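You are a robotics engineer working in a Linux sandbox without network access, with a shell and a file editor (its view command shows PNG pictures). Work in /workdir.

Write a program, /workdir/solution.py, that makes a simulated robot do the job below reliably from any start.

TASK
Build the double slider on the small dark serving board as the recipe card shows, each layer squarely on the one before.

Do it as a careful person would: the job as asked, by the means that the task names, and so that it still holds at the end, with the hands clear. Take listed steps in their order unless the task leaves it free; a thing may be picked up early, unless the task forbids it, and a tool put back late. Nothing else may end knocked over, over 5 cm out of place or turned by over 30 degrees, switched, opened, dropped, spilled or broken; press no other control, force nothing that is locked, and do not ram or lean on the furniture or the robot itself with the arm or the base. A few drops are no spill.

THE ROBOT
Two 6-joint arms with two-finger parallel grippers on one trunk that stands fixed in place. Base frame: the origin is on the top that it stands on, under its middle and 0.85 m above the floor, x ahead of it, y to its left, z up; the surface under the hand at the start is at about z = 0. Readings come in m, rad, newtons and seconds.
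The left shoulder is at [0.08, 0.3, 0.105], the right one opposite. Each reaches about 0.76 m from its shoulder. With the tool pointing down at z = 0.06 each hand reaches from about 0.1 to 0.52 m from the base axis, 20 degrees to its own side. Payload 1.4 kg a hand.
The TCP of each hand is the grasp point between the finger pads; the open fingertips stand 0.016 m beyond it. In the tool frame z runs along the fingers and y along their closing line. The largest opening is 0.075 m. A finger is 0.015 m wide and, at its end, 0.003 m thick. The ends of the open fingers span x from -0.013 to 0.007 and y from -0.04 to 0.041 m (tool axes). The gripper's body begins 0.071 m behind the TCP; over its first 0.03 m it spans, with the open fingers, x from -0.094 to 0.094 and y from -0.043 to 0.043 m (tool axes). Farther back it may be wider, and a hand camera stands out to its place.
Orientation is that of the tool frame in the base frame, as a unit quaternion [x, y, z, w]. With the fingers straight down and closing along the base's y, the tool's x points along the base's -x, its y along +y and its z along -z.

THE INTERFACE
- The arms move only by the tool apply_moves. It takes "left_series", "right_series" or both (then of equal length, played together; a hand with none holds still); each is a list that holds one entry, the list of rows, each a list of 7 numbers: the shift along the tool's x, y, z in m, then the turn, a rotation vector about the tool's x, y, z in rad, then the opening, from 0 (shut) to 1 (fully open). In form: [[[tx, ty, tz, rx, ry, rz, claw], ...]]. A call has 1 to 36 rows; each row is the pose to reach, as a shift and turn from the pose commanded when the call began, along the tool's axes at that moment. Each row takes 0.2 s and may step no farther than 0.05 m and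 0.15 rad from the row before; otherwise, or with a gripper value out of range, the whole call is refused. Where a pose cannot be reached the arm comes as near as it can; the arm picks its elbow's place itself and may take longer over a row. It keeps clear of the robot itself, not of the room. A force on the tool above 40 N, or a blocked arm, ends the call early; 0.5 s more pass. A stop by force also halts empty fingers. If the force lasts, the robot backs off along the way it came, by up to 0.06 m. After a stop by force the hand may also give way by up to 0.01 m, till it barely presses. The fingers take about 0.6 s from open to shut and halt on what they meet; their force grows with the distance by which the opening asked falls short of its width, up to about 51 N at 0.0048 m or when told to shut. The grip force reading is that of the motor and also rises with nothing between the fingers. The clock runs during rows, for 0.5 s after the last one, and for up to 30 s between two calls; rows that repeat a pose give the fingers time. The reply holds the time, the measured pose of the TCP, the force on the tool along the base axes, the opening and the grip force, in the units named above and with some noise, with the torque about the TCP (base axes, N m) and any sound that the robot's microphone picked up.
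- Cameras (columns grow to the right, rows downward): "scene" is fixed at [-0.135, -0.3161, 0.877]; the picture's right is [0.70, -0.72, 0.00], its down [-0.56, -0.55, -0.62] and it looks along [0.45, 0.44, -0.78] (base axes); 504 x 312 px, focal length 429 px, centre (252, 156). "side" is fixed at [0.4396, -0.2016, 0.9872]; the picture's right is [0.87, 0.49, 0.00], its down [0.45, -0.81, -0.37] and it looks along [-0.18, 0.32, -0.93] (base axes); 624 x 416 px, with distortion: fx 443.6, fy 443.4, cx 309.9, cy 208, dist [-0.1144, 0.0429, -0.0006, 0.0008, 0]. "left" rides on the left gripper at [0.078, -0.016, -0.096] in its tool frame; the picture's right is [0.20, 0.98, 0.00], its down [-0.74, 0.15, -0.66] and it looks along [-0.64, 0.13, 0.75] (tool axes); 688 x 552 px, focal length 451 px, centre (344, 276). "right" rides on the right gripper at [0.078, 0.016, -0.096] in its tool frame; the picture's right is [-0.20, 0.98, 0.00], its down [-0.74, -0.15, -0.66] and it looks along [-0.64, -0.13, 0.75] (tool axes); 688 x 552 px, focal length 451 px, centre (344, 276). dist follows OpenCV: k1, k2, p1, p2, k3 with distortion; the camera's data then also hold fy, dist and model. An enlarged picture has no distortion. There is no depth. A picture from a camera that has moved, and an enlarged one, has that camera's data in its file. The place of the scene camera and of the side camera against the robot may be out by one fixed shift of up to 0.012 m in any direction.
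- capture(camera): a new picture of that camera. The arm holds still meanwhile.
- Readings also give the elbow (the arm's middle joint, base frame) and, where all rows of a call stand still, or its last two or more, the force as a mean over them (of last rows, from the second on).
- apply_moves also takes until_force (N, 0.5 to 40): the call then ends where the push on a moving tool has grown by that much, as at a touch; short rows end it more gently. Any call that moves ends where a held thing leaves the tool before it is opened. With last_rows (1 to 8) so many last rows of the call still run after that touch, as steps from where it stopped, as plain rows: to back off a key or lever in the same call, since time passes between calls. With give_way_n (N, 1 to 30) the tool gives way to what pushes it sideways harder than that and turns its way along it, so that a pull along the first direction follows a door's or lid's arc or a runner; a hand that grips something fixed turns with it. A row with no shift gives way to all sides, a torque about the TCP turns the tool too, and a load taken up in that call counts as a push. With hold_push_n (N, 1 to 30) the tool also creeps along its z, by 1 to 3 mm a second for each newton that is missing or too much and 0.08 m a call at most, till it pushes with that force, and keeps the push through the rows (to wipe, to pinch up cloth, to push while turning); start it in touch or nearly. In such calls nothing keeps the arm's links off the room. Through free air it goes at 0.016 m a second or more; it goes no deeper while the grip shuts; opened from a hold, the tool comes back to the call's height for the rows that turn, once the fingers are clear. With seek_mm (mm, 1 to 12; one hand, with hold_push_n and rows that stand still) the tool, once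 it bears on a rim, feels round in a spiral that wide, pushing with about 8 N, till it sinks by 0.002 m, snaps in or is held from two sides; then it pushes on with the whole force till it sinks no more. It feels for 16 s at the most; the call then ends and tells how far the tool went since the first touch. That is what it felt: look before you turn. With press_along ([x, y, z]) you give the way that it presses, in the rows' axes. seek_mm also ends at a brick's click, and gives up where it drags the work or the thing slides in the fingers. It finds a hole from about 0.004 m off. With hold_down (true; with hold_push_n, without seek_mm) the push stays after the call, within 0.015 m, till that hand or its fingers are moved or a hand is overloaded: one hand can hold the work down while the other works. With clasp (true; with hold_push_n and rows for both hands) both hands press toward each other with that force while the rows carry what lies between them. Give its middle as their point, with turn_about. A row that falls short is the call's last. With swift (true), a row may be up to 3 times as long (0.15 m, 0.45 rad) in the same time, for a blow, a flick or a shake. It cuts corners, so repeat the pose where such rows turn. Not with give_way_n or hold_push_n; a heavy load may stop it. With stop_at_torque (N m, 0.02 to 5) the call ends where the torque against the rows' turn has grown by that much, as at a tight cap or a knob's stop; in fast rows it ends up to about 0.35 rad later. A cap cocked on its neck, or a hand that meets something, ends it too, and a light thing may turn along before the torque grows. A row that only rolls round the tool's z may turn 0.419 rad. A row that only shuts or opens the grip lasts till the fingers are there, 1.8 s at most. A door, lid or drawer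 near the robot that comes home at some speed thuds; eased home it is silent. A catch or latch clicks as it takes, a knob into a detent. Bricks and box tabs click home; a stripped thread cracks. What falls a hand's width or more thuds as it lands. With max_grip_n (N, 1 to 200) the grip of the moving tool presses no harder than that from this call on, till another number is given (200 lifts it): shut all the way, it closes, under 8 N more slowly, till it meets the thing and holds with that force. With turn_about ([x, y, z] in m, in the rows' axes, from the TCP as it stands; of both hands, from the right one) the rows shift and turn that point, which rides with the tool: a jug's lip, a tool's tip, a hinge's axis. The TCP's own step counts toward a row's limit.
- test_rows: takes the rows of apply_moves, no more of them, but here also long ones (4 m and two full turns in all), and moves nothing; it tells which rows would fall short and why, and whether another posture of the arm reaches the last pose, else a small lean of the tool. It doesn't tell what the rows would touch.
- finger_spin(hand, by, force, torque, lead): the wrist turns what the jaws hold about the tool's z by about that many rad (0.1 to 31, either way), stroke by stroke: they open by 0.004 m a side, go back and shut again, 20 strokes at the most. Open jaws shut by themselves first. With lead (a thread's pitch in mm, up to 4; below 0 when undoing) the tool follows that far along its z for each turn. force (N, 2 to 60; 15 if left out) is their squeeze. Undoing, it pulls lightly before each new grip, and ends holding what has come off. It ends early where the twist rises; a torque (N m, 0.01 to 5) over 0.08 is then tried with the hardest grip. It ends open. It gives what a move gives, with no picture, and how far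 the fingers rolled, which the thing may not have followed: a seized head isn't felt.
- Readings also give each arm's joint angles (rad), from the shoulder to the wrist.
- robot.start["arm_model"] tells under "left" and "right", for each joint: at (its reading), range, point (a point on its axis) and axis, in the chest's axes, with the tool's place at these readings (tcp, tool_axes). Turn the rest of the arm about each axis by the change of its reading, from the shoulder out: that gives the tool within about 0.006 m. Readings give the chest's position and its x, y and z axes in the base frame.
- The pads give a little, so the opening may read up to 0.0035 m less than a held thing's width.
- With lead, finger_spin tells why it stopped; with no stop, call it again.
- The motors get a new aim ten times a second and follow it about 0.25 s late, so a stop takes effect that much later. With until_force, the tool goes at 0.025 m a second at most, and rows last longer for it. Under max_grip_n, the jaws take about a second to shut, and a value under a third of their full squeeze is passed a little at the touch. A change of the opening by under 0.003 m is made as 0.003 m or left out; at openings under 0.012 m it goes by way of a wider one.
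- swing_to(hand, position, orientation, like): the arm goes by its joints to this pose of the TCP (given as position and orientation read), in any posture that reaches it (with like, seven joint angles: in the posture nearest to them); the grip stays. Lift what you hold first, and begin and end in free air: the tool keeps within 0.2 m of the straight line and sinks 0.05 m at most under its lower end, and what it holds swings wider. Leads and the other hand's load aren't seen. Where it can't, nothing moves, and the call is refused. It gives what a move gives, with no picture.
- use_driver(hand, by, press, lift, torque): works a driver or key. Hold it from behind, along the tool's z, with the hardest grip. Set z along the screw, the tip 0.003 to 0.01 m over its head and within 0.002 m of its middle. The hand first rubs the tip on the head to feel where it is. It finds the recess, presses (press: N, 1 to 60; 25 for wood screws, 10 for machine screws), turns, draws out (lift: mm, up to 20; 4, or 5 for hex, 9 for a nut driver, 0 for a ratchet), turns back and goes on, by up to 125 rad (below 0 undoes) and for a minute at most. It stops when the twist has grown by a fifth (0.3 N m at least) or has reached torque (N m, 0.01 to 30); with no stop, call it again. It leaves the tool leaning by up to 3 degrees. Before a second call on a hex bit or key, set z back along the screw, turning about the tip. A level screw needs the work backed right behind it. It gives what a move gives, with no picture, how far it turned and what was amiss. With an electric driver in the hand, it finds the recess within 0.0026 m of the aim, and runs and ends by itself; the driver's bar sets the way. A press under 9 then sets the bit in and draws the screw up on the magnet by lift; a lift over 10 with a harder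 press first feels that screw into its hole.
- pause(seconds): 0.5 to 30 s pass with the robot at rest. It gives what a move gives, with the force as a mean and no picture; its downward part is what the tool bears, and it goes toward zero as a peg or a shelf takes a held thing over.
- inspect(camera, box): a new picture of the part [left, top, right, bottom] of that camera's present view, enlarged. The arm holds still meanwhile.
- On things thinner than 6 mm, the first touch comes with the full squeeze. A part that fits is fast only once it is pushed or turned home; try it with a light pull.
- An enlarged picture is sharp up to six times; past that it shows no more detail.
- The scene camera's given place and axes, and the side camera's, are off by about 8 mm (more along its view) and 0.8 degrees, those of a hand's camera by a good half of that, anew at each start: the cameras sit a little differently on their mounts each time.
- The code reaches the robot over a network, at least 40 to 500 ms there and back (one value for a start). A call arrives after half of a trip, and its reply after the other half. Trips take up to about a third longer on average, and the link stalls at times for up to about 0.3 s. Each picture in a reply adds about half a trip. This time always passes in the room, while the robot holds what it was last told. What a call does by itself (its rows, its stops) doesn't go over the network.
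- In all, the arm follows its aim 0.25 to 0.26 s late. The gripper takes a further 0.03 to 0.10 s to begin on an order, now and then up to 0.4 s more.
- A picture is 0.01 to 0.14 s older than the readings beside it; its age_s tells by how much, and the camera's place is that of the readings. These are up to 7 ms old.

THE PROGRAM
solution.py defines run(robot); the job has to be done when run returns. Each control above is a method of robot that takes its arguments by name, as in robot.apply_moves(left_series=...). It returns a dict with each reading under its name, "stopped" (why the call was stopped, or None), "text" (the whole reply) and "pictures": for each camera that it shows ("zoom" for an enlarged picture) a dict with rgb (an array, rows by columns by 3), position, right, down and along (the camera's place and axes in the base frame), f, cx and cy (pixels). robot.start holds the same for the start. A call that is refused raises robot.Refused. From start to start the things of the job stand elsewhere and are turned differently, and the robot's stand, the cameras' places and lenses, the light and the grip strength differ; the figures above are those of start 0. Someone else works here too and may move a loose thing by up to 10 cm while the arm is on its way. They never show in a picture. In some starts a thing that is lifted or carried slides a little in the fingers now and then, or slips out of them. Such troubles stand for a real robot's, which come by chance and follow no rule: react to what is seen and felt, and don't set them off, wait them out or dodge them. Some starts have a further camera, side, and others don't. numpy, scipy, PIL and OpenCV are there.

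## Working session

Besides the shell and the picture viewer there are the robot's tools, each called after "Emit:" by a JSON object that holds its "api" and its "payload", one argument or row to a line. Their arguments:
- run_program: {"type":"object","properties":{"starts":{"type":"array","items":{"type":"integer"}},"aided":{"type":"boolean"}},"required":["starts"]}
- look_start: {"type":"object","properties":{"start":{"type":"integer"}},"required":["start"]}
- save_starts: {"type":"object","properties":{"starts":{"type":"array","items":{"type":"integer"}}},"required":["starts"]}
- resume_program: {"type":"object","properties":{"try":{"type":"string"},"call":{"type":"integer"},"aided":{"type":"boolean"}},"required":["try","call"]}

Start 0 reads:
time_s: 0.0
left_position: [0.3948, 0.2934, 0.1213]
left_orientation: [-0.002, 1.0, -0.007, -0.006]
left_wrist_force: [-0.1, -0.5, -0.4]
left_wrist_torque: [-0.01, 0.0, 0.0]
left_grip_width: 0.075
left_gripper_force: 0.0
left_joint angles: [0.01, 0.429, 0.0, 1.319, 1.405, 1.557, 0.014]
left_elbow: [0.19, 0.2991, 0.3448]
right_position: [0.3982, -0.2946, 0.125]
right_orientation: [0.002, 1.0, 0.005, -0.005]
right_wrist_force: [0.0, 0.4, -0.2]
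right_wrist_torque: [-0.01, -0.02, -0.04]
right_grip_width: 0.075
right_gripper_force: 0.1
right_joint angles: [0.009, 0.443, 0.0, 1.283, 1.426, 1.56, 0.012]
right_elbow: [0.193, -0.2989, 0.3442]
chest position: [-0.0, 0.0001, 0.105]
chest axes: [[1.0, 0.0, 0.0], [0.0, 1.0, 0.0], [0.0, 0.0, 1.0]]
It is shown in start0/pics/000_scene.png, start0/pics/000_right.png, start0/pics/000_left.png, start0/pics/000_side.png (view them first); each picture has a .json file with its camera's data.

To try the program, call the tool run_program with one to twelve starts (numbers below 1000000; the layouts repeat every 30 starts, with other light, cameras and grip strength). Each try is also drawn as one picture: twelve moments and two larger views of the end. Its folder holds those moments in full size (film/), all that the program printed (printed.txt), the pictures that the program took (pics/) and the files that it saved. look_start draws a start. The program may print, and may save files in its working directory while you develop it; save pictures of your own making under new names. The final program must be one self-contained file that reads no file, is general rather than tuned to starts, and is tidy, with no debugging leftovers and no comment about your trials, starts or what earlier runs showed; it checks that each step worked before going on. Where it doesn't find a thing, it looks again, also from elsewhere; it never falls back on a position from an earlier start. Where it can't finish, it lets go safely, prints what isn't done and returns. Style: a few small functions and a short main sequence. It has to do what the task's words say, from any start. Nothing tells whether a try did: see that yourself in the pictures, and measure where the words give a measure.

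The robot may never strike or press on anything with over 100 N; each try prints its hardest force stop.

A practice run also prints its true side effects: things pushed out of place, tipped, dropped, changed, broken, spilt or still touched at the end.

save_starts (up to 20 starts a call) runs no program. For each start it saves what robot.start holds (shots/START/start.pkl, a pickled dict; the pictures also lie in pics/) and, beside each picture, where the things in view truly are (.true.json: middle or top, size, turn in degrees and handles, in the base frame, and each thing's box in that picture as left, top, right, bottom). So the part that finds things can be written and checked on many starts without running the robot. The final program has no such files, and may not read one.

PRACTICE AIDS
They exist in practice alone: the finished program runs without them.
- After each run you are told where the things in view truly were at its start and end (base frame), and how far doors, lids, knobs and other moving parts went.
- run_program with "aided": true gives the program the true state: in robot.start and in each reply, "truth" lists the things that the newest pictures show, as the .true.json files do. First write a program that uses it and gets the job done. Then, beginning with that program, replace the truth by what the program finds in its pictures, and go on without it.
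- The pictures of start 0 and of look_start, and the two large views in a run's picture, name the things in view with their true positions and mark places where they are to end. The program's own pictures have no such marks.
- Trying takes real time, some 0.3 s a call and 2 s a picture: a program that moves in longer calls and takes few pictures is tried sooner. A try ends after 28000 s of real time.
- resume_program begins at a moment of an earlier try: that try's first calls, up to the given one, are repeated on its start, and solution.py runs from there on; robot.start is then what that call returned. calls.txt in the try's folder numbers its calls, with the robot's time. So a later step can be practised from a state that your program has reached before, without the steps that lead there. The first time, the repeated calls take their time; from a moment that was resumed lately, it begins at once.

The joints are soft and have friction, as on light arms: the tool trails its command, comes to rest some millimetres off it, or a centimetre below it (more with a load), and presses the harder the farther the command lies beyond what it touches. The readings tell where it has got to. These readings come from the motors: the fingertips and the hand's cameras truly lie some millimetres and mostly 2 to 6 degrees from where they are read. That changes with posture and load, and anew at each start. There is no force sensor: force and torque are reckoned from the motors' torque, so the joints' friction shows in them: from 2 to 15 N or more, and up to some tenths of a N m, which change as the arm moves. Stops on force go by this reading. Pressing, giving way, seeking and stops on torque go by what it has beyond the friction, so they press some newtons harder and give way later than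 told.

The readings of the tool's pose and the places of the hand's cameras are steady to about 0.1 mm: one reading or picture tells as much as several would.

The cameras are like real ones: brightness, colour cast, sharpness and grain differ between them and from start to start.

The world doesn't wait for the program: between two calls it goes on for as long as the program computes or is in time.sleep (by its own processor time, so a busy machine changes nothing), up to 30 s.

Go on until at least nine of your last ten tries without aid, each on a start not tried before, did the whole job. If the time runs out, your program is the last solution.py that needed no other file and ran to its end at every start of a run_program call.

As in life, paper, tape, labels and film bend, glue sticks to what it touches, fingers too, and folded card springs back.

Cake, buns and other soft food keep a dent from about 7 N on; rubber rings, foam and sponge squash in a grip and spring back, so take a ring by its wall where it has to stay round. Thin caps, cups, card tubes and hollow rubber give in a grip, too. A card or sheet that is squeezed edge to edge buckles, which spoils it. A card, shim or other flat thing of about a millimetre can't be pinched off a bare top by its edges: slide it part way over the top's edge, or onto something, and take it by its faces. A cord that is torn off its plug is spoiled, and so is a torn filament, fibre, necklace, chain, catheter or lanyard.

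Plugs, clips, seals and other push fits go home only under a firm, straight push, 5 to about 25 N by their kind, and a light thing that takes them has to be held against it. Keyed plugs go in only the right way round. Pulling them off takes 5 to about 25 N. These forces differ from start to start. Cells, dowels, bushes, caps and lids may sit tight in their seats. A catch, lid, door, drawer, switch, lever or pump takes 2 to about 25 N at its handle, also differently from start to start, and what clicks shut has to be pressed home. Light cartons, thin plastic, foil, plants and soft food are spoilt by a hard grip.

```bash
cd /workdir; ls -laR . | head -60; for f in start0/pics/*.json; do echo $f; cat $f; echo; done; nproc; free -g; python3 -c "import sys, cv2, numpy, scipy; print(sys.version, cv2.__version__, numpy.__version__, scipy.__version__)"; pip list 2>/dev/null
```

```text
.:
total 16
drwxr-xr-x  4 agent agent 4096 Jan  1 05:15 .
drwxr-xr-x 22 root  root  4096 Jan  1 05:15 ..
drwxr-xr-x  2 agent agent 4096 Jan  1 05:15 pics
drwxr-xr-x  3 agent agent 4096 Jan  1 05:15 start0

./pics:
total 8
drwxr-xr-x 2 agent agent 4096 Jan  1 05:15 .
drwxr-xr-x 4 agent agent 4096 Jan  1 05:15 ..

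./start0:
total 12
drwxr-xr-x 3 agent agent 4096 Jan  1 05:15 .
drwxr-xr-x 4 agent agent 4096 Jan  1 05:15 ..
drwxr-xr-x 2 agent agent 4096 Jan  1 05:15 pics

./start0/pics:
total 1640
drwxr-xr-x 2 agent agent   4096 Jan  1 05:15 .
drwxr-xr-x 3 agent agent   4096 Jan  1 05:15 ..
-rw-r--r-- 1 agent agent    198 Jan  1  1970 000_left.json
-rw-r--r-- 1 agent agent 523950 Jan  1  1970 000_left.png
-rw-r--r-- 1 agent agent    199 Jan  1  1970 000_right.json
-rw-r--r-- 1 agent agent 482383 Jan  1  1970 000_right.png
-rw-r--r-- 1 agent agent    197 Jan  1  1970 000_scene.json
-rw-r--r-- 1 agent agent 245816 Jan  1  1970 000_scene.png
-rw-r--r-- 1 agent agent    276 Jan  1  1970 000_side.json
-rw-r--r-- 1 agent agent 395391 Jan  1  1970 000_side.png
start0/pics/000_left.json
{"position": [0.3176, 0.2785, 0.219], "right": [-0.2071, 0.9783, -0.0112], "down": [0.7452, 0.1652, 0.6461], "along": [0.6339, 0.1255, -0.7632], "f": 451.0, "cx": 344.0, "cy": 276.0, "age_s": 0.044}
start0/pics/000_right.json
{"position": [0.3205, -0.2792, 0.2223], "right": [0.2059, 0.9785, 0.0092], "down": [0.7441, -0.1626, 0.648], "along": [0.6355, -0.1266, -0.7616], "f": 451.0, "cx": 344.0, "cy": 276.0, "age_s": 0.041}
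start0/pics/000_scene.json
{"position": [-0.135, -0.3161, 0.877], "right": [0.6986, -0.7155, 0.0], "down": [-0.5588, -0.5456, -0.6246], "along": [0.4469, 0.4363, -0.781], "f": 428.6, "cx": 252.0, "cy": 156.0, "age_s": 0.103}
start0/pics/000_side.json
{"position": [0.4396, -0.2016, 0.9872], "right": [0.873, 0.4876, 0.0], "down": [0.4536, -0.8122, -0.3668], "along": [-0.1789, 0.3202, -0.9303], "f": 443.6, "cx": 309.9, "cy": 208.0, "fy": 443.4, "dist": [-0.1144, 0.0429, -0.0006, 0.0008, 0], "model": "radial", "age_s": 0.096}
2
               total        used        free      shared  buff/cache   available
Mem:               3           0           3           0           0           3
Swap:              0           0           0
3.13.15 (main, Aug  5 2026, 12:25:43) [GCC 15.3.0] 4.12.0 2.3.5 1.16.1
```

View /workdir/start0/pics/000_scene.png

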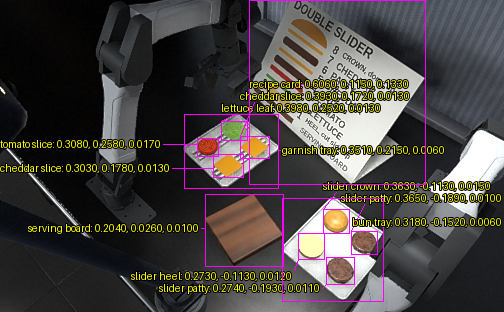

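View /workdir/start0/pics/000_side.png

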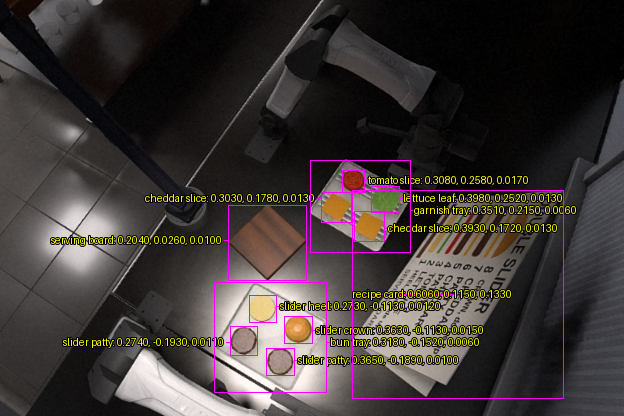

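View /workdir/start0/pics/000_left.png

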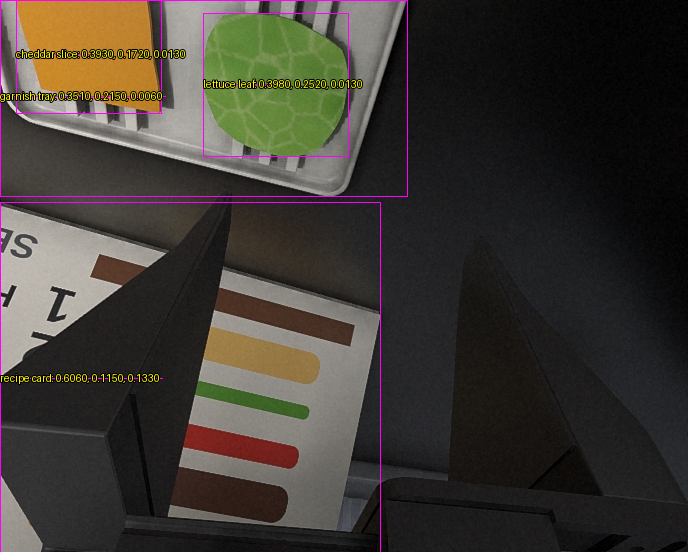

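View /workdir/start0/pics/000_right.png

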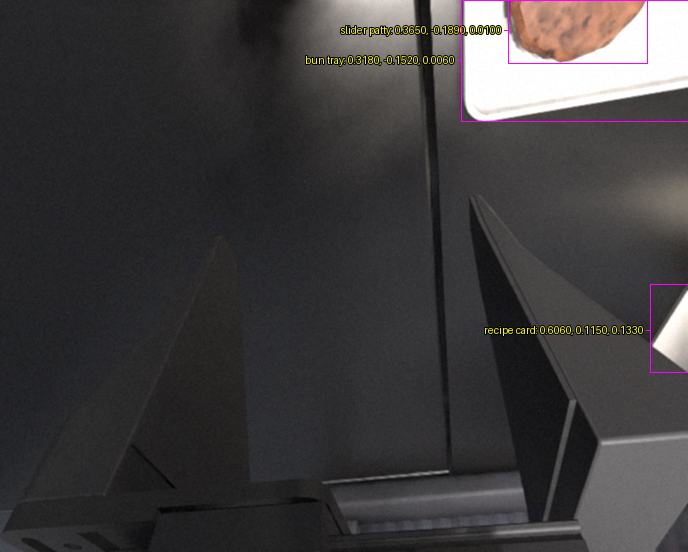

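Emit:
{"api": "save_starts", "payload": {
  "starts": [0,1,2,3,4,5,6,7,8,9,10,11,12,13,14,15,16,17,18,19]
}}

```text
shots/0: start.pkl, pics/000_scene.true.json, pics/000_right.true.json, pics/000_left.true.json, pics/000_side.true.json
shots/1: start.pkl, pics/000_scene.true.json, pics/000_right.true.json, pics/000_left.true.json, pics/000_side.true.json
shots/2: start.pkl, pics/000_scene.true.json, pics/000_right.true.json, pics/000_left.true.json, pics/000_side.true.json
shots/3: start.pkl, pics/000_scene.true.json, pics/000_right.true.json, pics/000_left.true.json, pics/000_side.true.json
shots/4: start.pkl, pics/000_scene.true.json, pics/000_right.true.json, pics/000_left.true.json, pics/000_side.true.json
shots/5: start.pkl, pics/000_scene.true.json, pics/000_right.true.json, pics/000_left.true.json, pics/000_side.true.json
shots/6: start.pkl, pics/000_scene.true.json, pics/000_right.true.json, pics/000_left.true.json, pics/000_side.true.json
shots/7: start.pkl, pics/000_scene.true.json, pics/000_right.true.json, pics/000_left.true.json, pics/000_side.true.json
shots/8: start.pkl, pics/000_scene.true.json, pics/000_right.true.json, pics/000_left.true.json, pics/000_side.true.json
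shots/9: start.pkl, pics/000_scene.true.json, pics/000_right.true.json, pics/000_left.true.json, pics/000_side.true.json
shots/10: start.pkl, pics/000_scene.true.json, pics/000_right.true.json, pics/000_left.true.json, pics/000_side.true.json
shots/11: start.pkl, pics/000_scene.true.json, pics/000_right.true.json, pics/000_left.true.json, pics/000_side.true.json
shots/12: start.pkl, pics/000_scene.true.json, pics/000_right.true.json, pics/000_left.true.json, pics/000_side.true.json
shots/13: start.pkl, pics/000_scene.true.json, pics/000_right.true.json, pics/000_left.true.json, pics/000_side.true.json
shots/14: start.pkl, pics/000_scene.true.json, pics/000_right.true.json, pics/000_left.true.json, pics/000_side.true.json
shots/15: start.pkl, pics/000_scene.true.json, pics/000_right.true.json, pics/000_left.true.json, pics/000_side.true.json
shots/16: start.pkl, pics/000_scene.true.json, pics/000_right.true.json, pics/000_left.true.json, pics/000_side.true.json
shots/17: start.pkl, pics/000_scene.true.json, pics/000_right.true.json, pics/000_left.true.json, pics/000_side.true.json
shots/18: start.pkl, pics/000_scene.true.json, pics/000_right.true.json, pics/000_left.true.json, pics/000_side.true.json
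shots/19: start.pkl, pics/000_scene.true.json, pics/000_right.true.json, pics/000_left.true.json, pics/000_side.true.json
```

```bash
cd /workdir; ls shots/0 shots/0/pics; cat shots/0/pics/000_scene.true.json; python3 -c "
import pickle
s=pickle.load(open('shots/0/start.pkl','rb'))
for k,v in s.items():
    if k=='pictures':
        for c,p in v.items(): print(c,{a:(b.shape if hasattr(b,'shape') else b) for a,b in p.items()})
    else: print(k,':',v)
"
```

```text
shots/0:
pics
start.pkl

shots/0/pics:
000_left.json
000_left.png
000_left.true.json
000_right.json
000_right.png
000_right.true.json
000_scene.json
000_scene.png
000_scene.true.json
000_side.json
000_side.png
000_side.true.json
{"time_s": 0.0, "things": [{"name": "slider heel", "centre": [0.273, -0.113, 0.012], "corners": [[0.301, -0.119, 0.015], [0.279, -0.085, 0.015], [0.245, -0.107, 0.015], [0.267, -0.141, 0.015]], "top_z": 0.02, "box": [298, 233, 324, 259]}, {"name": "lettuce leaf", "centre": [0.398, 0.252, 0.013], "corners": [[0.42, 0.226, 0.013], [0.423, 0.275, 0.013], [0.375, 0.279, 0.013], [0.372, 0.229, 0.013]], "top_z": 0.014, "own_corners": [[0.375, 0.279, 0.013], [0.372, 0.229, 0.013], [0.42, 0.226, 0.013], [0.423, 0.275, 0.013]], "lies_open": 1.0, "box": [221, 121, 247, 140]}, {"name": "tomato slice", "centre": [0.308, 0.258, 0.017], "corners": [[0.334, 0.252, 0.017], [0.314, 0.284, 0.017], [0.282, 0.264, 0.017], [0.303, 0.232, 0.017]], "top_z": 0.021, "box": [197, 138, 218, 156]}, {"name": "slider patty", "centre": [0.274, -0.193, 0.011], "corners": [[0.297, -0.205, 0.011], [0.294, -0.172, 0.014], [0.247, -0.178, 0.011], [0.26, -0.219, 0.011]], "top_z": 0.017, "box": [326, 257, 354, 284]}, {"name": "slider patty", "centre": [0.365, -0.189, 0.01], "corners": [[0.389, -0.182, 0.012], [0.36, -0.163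, 0.01], [0.337, -0.199, 0.01], [0.372, -0.217, 0.011]], "top_z": 0.017, "box": [351, 231, 377, 254]}, {"name": "cheddar slice", "centre": [0.303, 0.178, 0.013], "corners": [[0.331, 0.203, 0.013], [0.278, 0.206, 0.013], [0.275, 0.154, 0.013], [0.328, 0.15, 0.013]], "top_z": 0.013, "own_corners": [[0.278, 0.206, 0.013], [0.275, 0.154, 0.013], [0.328, 0.15, 0.013], [0.331, 0.203, 0.013]], "lies_open": 1.0, "box": [213, 154, 243, 177]}, {"name": "cheddar slice", "centre": [0.393, 0.172, 0.013], "corners": [[0.42, 0.146, 0.013], [0.42, 0.199, 0.013], [0.366, 0.199, 0.013], [0.367, 0.146, 0.013]], "top_z": 0.013, "own_corners": [[0.366, 0.199, 0.013], [0.367, 0.146, 0.013], [0.42, 0.146, 0.013], [0.42, 0.199, 0.013]], "lies_open": 1.0, "box": [240, 136, 269, 158]}, {"name": "slider crown", "centre": [0.363, -0.113, 0.015], "corners": [[0.392, -0.118, 0.011], [0.369, -0.086, 0.011], [0.335, -0.107, 0.011], [0.357, -0.141, 0.011]], "top_z": 0.03, "box": [323, 209, 349, 233]}, {"name": "serving board", "centre": [0.204, 0.026, 0.01], "size": [0.13, 0.13, 0.02], "yaw": -15.0, "tilt": 0, "foot_top_z": [0.0, 0.02], "box": [205, 194, 283, 266]}, {"name": "garnish tray", "centre": [0.351, 0.215, 0.006], "size": [0.17, 0.19, 0.012], "yaw": -94.0, "tilt": 0, "foot_top_z": [0.0, 0.012], "box": [184, 114, 278, 188]}, {"name": "bun tray", "centre": [0.318, -0.152, 0.006], "size": [0.17, 0.19, 0.012], "yaw": -90.0, "tilt": 0, "foot_top_z": [0.0, 0.012], "box": [282, 198, 383, 301]}, {"name": "recipe card", "centre": [0.606, 0.115, 0.133], "size": [0.42, 0.193, 0.265], "yaw": -99.0, "tilt": 0, "foot_top_z": [0.0, 0.265], "box": [249, 0, 425, 184]}]}stopped : None
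text : time_s: 0.0
left_position: [0.3948, 0.2934, 0.1213]
left_orientation: [-0.002, 1.0, -0.007, -0.006]
left_wrist_force: [-0.1, -0.5, -0.4]
left_wrist_torque: [-0.01, 0.0, 0.0]
left_grip_width: 0.075
left_gripper_force: 0.0
left_joint angles: [0.01, 0.429, 0.0, 1.319, 1.405, 1.557, 0.014]
left_elbow: [0.19, 0.2991, 0.3448]
right_position: [0.3982, -0.2946, 0.125]
right_orientation: [0.002, 1.0, 0.005, -0.005]
right_wrist_force: [0.0, 0.4, -0.2]
right_wrist_torque: [-0.01, -0.02, -0.04]
right_grip_width: 0.075
right_gripper_force: 0.1
right_joint angles: [0.009, 0.443, 0.0, 1.283, 1.426, 1.56, 0.012]
right_elbow: [0.193, -0.2989, 0.3442]
chest position: [-0.0, 0.0001, 0.105]
chest axes: [[1.0, 0.0, 0.0], [0.0, 1.0, 0.0], [0.0, 0.0, 1.0]]
time_s : 0.0
left_position : [0.3948, 0.2934, 0.1213]
left_orientation : [-0.002, 1.0, -0.007, -0.006]
left_wrist_force : [-0.1, -0.5, -0.4]
left_wrist_torque : [-0.01, 0.0, 0.0]
left_grip_width : 0.075
left_gripper_force : 0.0
left_joint angles : [0.01, 0.429, 0.0, 1.319, 1.405, 1.557, 0.014]
left_elbow : [0.19, 0.2991, 0.3448]
right_position : [0.3982, -0.2946, 0.125]
right_orientation : [0.002, 1.0, 0.005, -0.005]
right_wrist_force : [0.0, 0.4, -0.2]
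right_wrist_torque : [-0.01, -0.02, -0.04]
right_grip_width : 0.075
right_gripper_force : 0.1
right_joint angles : [0.009, 0.443, 0.0, 1.283, 1.426, 1.56, 0.012]
right_elbow : [0.193, -0.2989, 0.3442]
chest position : [-0.0, 0.0001, 0.105]
chest axes : [[1.0, 0.0, 0.0], [0.0, 1.0, 0.0], [0.0, 0.0, 1.0]]
scene {'position': (3,), 'right': (3,), 'down': (3,), 'along': (3,), 'f': 428.6, 'cx': 252.0, 'cy': 156.0, 'age_s': 0.103, 'rgb': (312, 504, 3)}
right {'position': (3,), 'right': (3,), 'down': (3,), 'along': (3,), 'f': 451.0, 'cx': 344.0, 'cy': 276.0, 'age_s': 0.041, 'rgb': (552, 688, 3)}
left {'position': (3,), 'right': (3,), 'down': (3,), 'along': (3,), 'f': 451.0, 'cx': 344.0, 'cy': 276.0, 'age_s': 0.044, 'rgb': (552, 688, 3)}
side {'position': (3,), 'right': (3,), 'down': (3,), 'along': (3,), 'f': 443.6, 'cx': 309.9, 'cy': 208.0, 'fy': 443.4, 'dist': (5,), 'model': 'radial', 'age_s': 0.096, 'rgb': (416, 624, 3)}
arm_model : {'left': {'at': [0.011, 0.42918, 0.0, 1.31895, 1.40551, 1.55718, 0.01431], 'range': [[-2.58309, 3.01942], [-1.53589, 2.05949], [0.0, 0.0], [0.03491, 3.05433], [-1.53589, 1.53589], [0.03491, 3.10669], [-2.05949, 2.05949]], 'point': [[0.06, 0.3, -0.0409], [0.08, 0.2998, 0.0], [0.08, 0.2998, 0.0], [0.1899, 0.2985, 0.2401], [0.4416, 0.2958, 0.2559], [0.4802, 0.2954, 0.1814], [0.4403, 0.2953, 0.1466]], 'axis': [[0.0, 0.0, -1.0], [0.011, 0.9999, 0.0], [0.0, 0.0, 0.0], [0.011, 0.9999, 0.0], [0.011, 0.9999, 0.0], [0.9999, -0.011, -0.0121], [0.0122, 0.0134, 0.9998]], 'slides': [False, False, False, False, False, False, False], 'tcp': [0.3947, 0.2934, 0.0162], 'tool_axes': [[-0.9999, -0.0032, 0.0123], [-0.0034, 0.9999, -0.0134], [-0.0122, -0.0134, -0.9998]]}, 'right': {'at': [0.0089, 0.44296, 0.0, 1.28282, 1.42593, 1.55963, 0.01257], 'range': [[-2.58309, 3.01942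], [-1.53589, 2.05949], [0.0, 0.0], [0.03491, 3.05433], [-1.53589, 1.53589], [0.03491, 3.10669], [-2.05949, 2.05949]], 'point': [[0.06, -0.3, -0.0409], [0.08, -0.2998, 0.0], [0.08, -0.2998, 0.0], [0.1932, -0.2988, 0.2386], [0.4445, -0.2966, 0.26], [0.4832, -0.2962, 0.1856], [0.4434, -0.2962, 0.1507]], 'axis': [[0.0, 0.0, 1.0], [-0.0089, 1.0, 0.0], [0.0, 0.0, 0.0], [-0.0089, 1.0, 0.0], [-0.0089, 1.0, 0.0], [-0.9999, -0.0089, 0.01], [-0.0101, 0.0111, -0.9999]], 'slides': [False, False, False, False, False, False, False], 'tcp': [0.3981, -0.2946, 0.0202], 'tool_axes': [[-0.9999, 0.0037, 0.0102], [0.0038, 0.9999, 0.0111], [-0.0101, 0.0111, -0.9999]]}}
```

```bash
cd /workdir; mkdir -p dev; cat > dev/mont.py <<'E'
import pickle,sys,numpy as np,cv2
def load(i): return pickle.load(open(f'/workdir/shots/{i}/start.pkl','rb'))
if __name__=='__main__':
    cam=sys.argv[1]; ids=[int(a) for a in sys.argv[3:]]
    ims=[]
    for i in ids:
        s=load(i)
        if cam not in s['pictures']: print(i,'no',cam); continue
        im=np.ascontiguousarray(s['pictures'][cam]['rgb'][:,:,::-1]).astype(np.uint8)
        print(i,im.shape, {k:v for k,v in s['pictures'][cam].items() if k!='rgb'})
        im=cv2.resize(im,(600,400))
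        cv2.putText(im,str(i),(5,25),0,0.8,(0,255,255),2)
        ims.append(im)
    while len(ims)%3: ims.append(ims[0]*0)
    cv2.imwrite(sys.argv[2],np.vstack([np.hstack(ims[i:i+3]) for i in range(0,len(ims),3)]))
E
python3 dev/mont.py scene dev/m1.png 0 1 2 3 4 5 6 7 8; python3 dev/mont.py scene dev/m2.png 9 10 11 12 13 14 15 16 17 18 19
```

```text
0 (312, 504, 3) {'position': array([-0.135 , -0.3161,  0.877 ]), 'right': array([ 0.6986, -0.7155,  0.    ]), 'down': array([-0.5588, -0.5456, -0.6246]), 'along': array([ 0.4469,  0.4363, -0.781 ]), 'f': 428.6, 'cx': 252.0, 'cy': 156.0, 'age_s': 0.103}
1 (312, 504, 3) {'position': array([-0.1948,  0.41  ,  0.7124]), 'right': array([-0.7724, -0.6351,  0.    ]), 'down': array([-0.4263,  0.5185, -0.7412]), 'along': array([ 0.4707, -0.5725, -0.6713]), 'f': 428.6, 'cx': 252.0, 'cy': 156.0, 'age_s': 0.037}
2 (312, 504, 3) {'position': array([ 0.3789, -0.814 ,  0.7678]), 'right': array([0.9825, 0.186 , 0.    ]), 'down': array([ 0.1383, -0.7305, -0.6687]), 'along': array([-0.1244,  0.6571, -0.7435]), 'f': 428.6, 'cx': 252.0, 'cy': 156.0, 'age_s': 0.031}
3 (312, 504, 3) {'position': array([-0.14  ,  0.2649,  0.8094]), 'right': array([-0.6902, -0.7236,  0.    ]), 'down': array([-0.572 ,  0.5456, -0.6125]), 'along': array([ 0.4432, -0.4227, -0.7905]), 'f': 380.6, 'cx': 252.0, 'cy': 156.0, 'age_s': 0.05}
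4 (312, 504, 3) {'position': array([-0.4395,  0.4715,  0.9975]), 'right': array([-0.6438, -0.7652,  0.    ]), 'down': array([-0.5304,  0.4462, -0.7208]), 'along': array([ 0.5516, -0.464 , -0.6932]), 'f': 428.6, 'cx': 252.0, 'cy': 156.0, 'age_s': 0.086}
5 (312, 504, 3) {'position': array([-0.0657,  0.4805,  0.7305]), 'right': array([-0.8308, -0.5565,  0.    ]), 'down': array([-0.3857,  0.5758, -0.7209]), 'along': array([ 0.4012, -0.599 , -0.693 ]), 'f': 383.5, 'cx': 252.0, 'cy': 156.0, 'age_s': 0.03}
6 (312, 504, 3) {'position': array([-0.3301,  0.4041,  1.0991]), 'right': array([-0.6736, -0.7391,  0.    ]), 'down': array([-0.5976,  0.5446, -0.5884]), 'along': array([ 0.4349, -0.3964, -0.8086]), 'f': 428.6, 'cx': 252.0, 'cy': 156.0, 'age_s': 0.032}
7 (312, 504, 3) {'position': array([-0.2134,  0.4839,  0.5897]), 'right': array([-0.7196, -0.6944,  0.    ]), 'down': array([-0.3726,  0.3861, -0.8439]), 'along': array([ 0.586 , -0.6072, -0.5366]), 'f': 428.6, 'cx': 252.0, 'cy': 156.0, 'age_s': 0.068}
8 (312, 504, 3) {'position': array([0.6344, 0.3047, 0.815 ]), 'right': array([-0.58  ,  0.8146,  0.    ]), 'down': array([ 0.6842,  0.4871, -0.5428]), 'along': array([-0.4422, -0.3148, -0.8399]), 'f': 344.1, 'cx': 252.0, 'cy': 156.0, 'age_s': 0.134}
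9 (312, 504, 3) {'position': array([0.6393, 0.3913, 0.7605]), 'right': array([-0.6782,  0.7348,  0.    ]), 'down': array([ 0.584 ,  0.5391, -0.6069]), 'along': array([-0.446 , -0.4116, -0.7948]), 'f': 351.5, 'cx': 252.0, 'cy': 156.0, 'age_s': 0.091}
10 (312, 504, 3) {'position': array([0.64  , 0.0889, 0.8319]), 'right': array([-0.2808,  0.9598,  0.    ]), 'down': array([ 0.7985,  0.2336, -0.5549]), 'along': array([-0.5325, -0.1558, -0.8319]), 'f': 414.1, 'cx': 252.0, 'cy': 156.0, 'age_s': 0.023}
11 (312, 504, 3) {'position': array([0.4122, 0.8578, 0.9321]), 'right': array([-0.9802,  0.198 ,  0.    ]), 'down': array([ 0.1315,  0.6509, -0.7477]), 'along': array([-0.148 , -0.7329, -0.6641]), 'f': 428.6, 'cx': 252.0, 'cy': 156.0, 'age_s': 0.101}
12 (312, 504, 3) {'position': array([-0.0303, -0.413 ,  0.7523]), 'right': array([ 0.7842, -0.6205,  0.    ]), 'down': array([-0.4625, -0.5845, -0.6667]), 'along': array([ 0.4137,  0.5228, -0.7454]), 'f': 409.0, 'cx': 252.0, 'cy': 156.0, 'age_s': 0.089}
13 (312, 504, 3) {'position': array([-0.0835, -0.0199,  0.6102]), 'right': array([-0.252 , -0.9677,  0.    ]), 'down': array([-0.8313,  0.2165, -0.512 ]), 'along': array([ 0.4955, -0.129 , -0.859 ]), 'f': 239.7, 'cx': 252.0, 'cy': 156.0, 'age_s': 0.109}
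14 (312, 504, 3) {'position': array([ 0.6806, -0.837 ,  0.6417]), 'right': array([0.8499, 0.527 , 0.    ]), 'down': array([ 0.3224, -0.5199, -0.7911]), 'along': array([-0.4169,  0.6723, -0.6117]), 'f': 428.6, 'cx': 252.0, 'cy': 156.0, 'age_s': 0.038}
15 (312, 504, 3) {'position': array([-0.2233,  0.4431,  1.1213]), 'right': array([-0.7513, -0.6599,  0.    ]), 'down': array([-0.5341,  0.608 , -0.5874]), 'along': array([ 0.3876, -0.4413, -0.8093]), 'f': 428.6, 'cx': 252.0, 'cy': 156.0, 'age_s': 0.092}
16 (312, 504, 3) {'position': array([0.6902, 0.2977, 0.7488]), 'right': array([-0.6349,  0.7726,  0.    ]), 'down': array([ 0.5712,  0.4693, -0.6734]), 'along': array([-0.5203, -0.4275, -0.7392]), 'f': 400.4, 'cx': 252.0, 'cy': 156.0, 'age_s': 0.04}
17 (312, 504, 3) {'position': array([ 0.605 , -0.7153,  1.0237]), 'right': array([0.8824, 0.4706, 0.    ]), 'down': array([ 0.3599, -0.6749, -0.6442]), 'along': array([-0.3031,  0.5684, -0.7648]), 'f': 428.6, 'cx': 252.0, 'cy': 156.0, 'age_s': 0.1}
18 (312, 504, 3) {'position': array([0.18  , 0.8286, 0.9546]), 'right': array([-0.9987, -0.0511,  0.    ]), 'down': array([-0.035 ,  0.6839, -0.7287]), 'along': array([ 0.0372, -0.7278, -0.6848]), 'f': 428.6, 'cx': 252.0, 'cy': 156.0, 'age_s': 0.075}
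19 (312, 504, 3) {'position': array([-0.3283,  0.5955,  1.0467]), 'right': array([-0.7322, -0.681 ,  0.    ]), 'down': array([-0.4982,  0.5356, -0.6818]), 'along': array([ 0.4644, -0.4993, -0.7315]), 'f': 428.6, 'cx': 252.0, 'cy': 156.0, 'age_s': 0.114}
```

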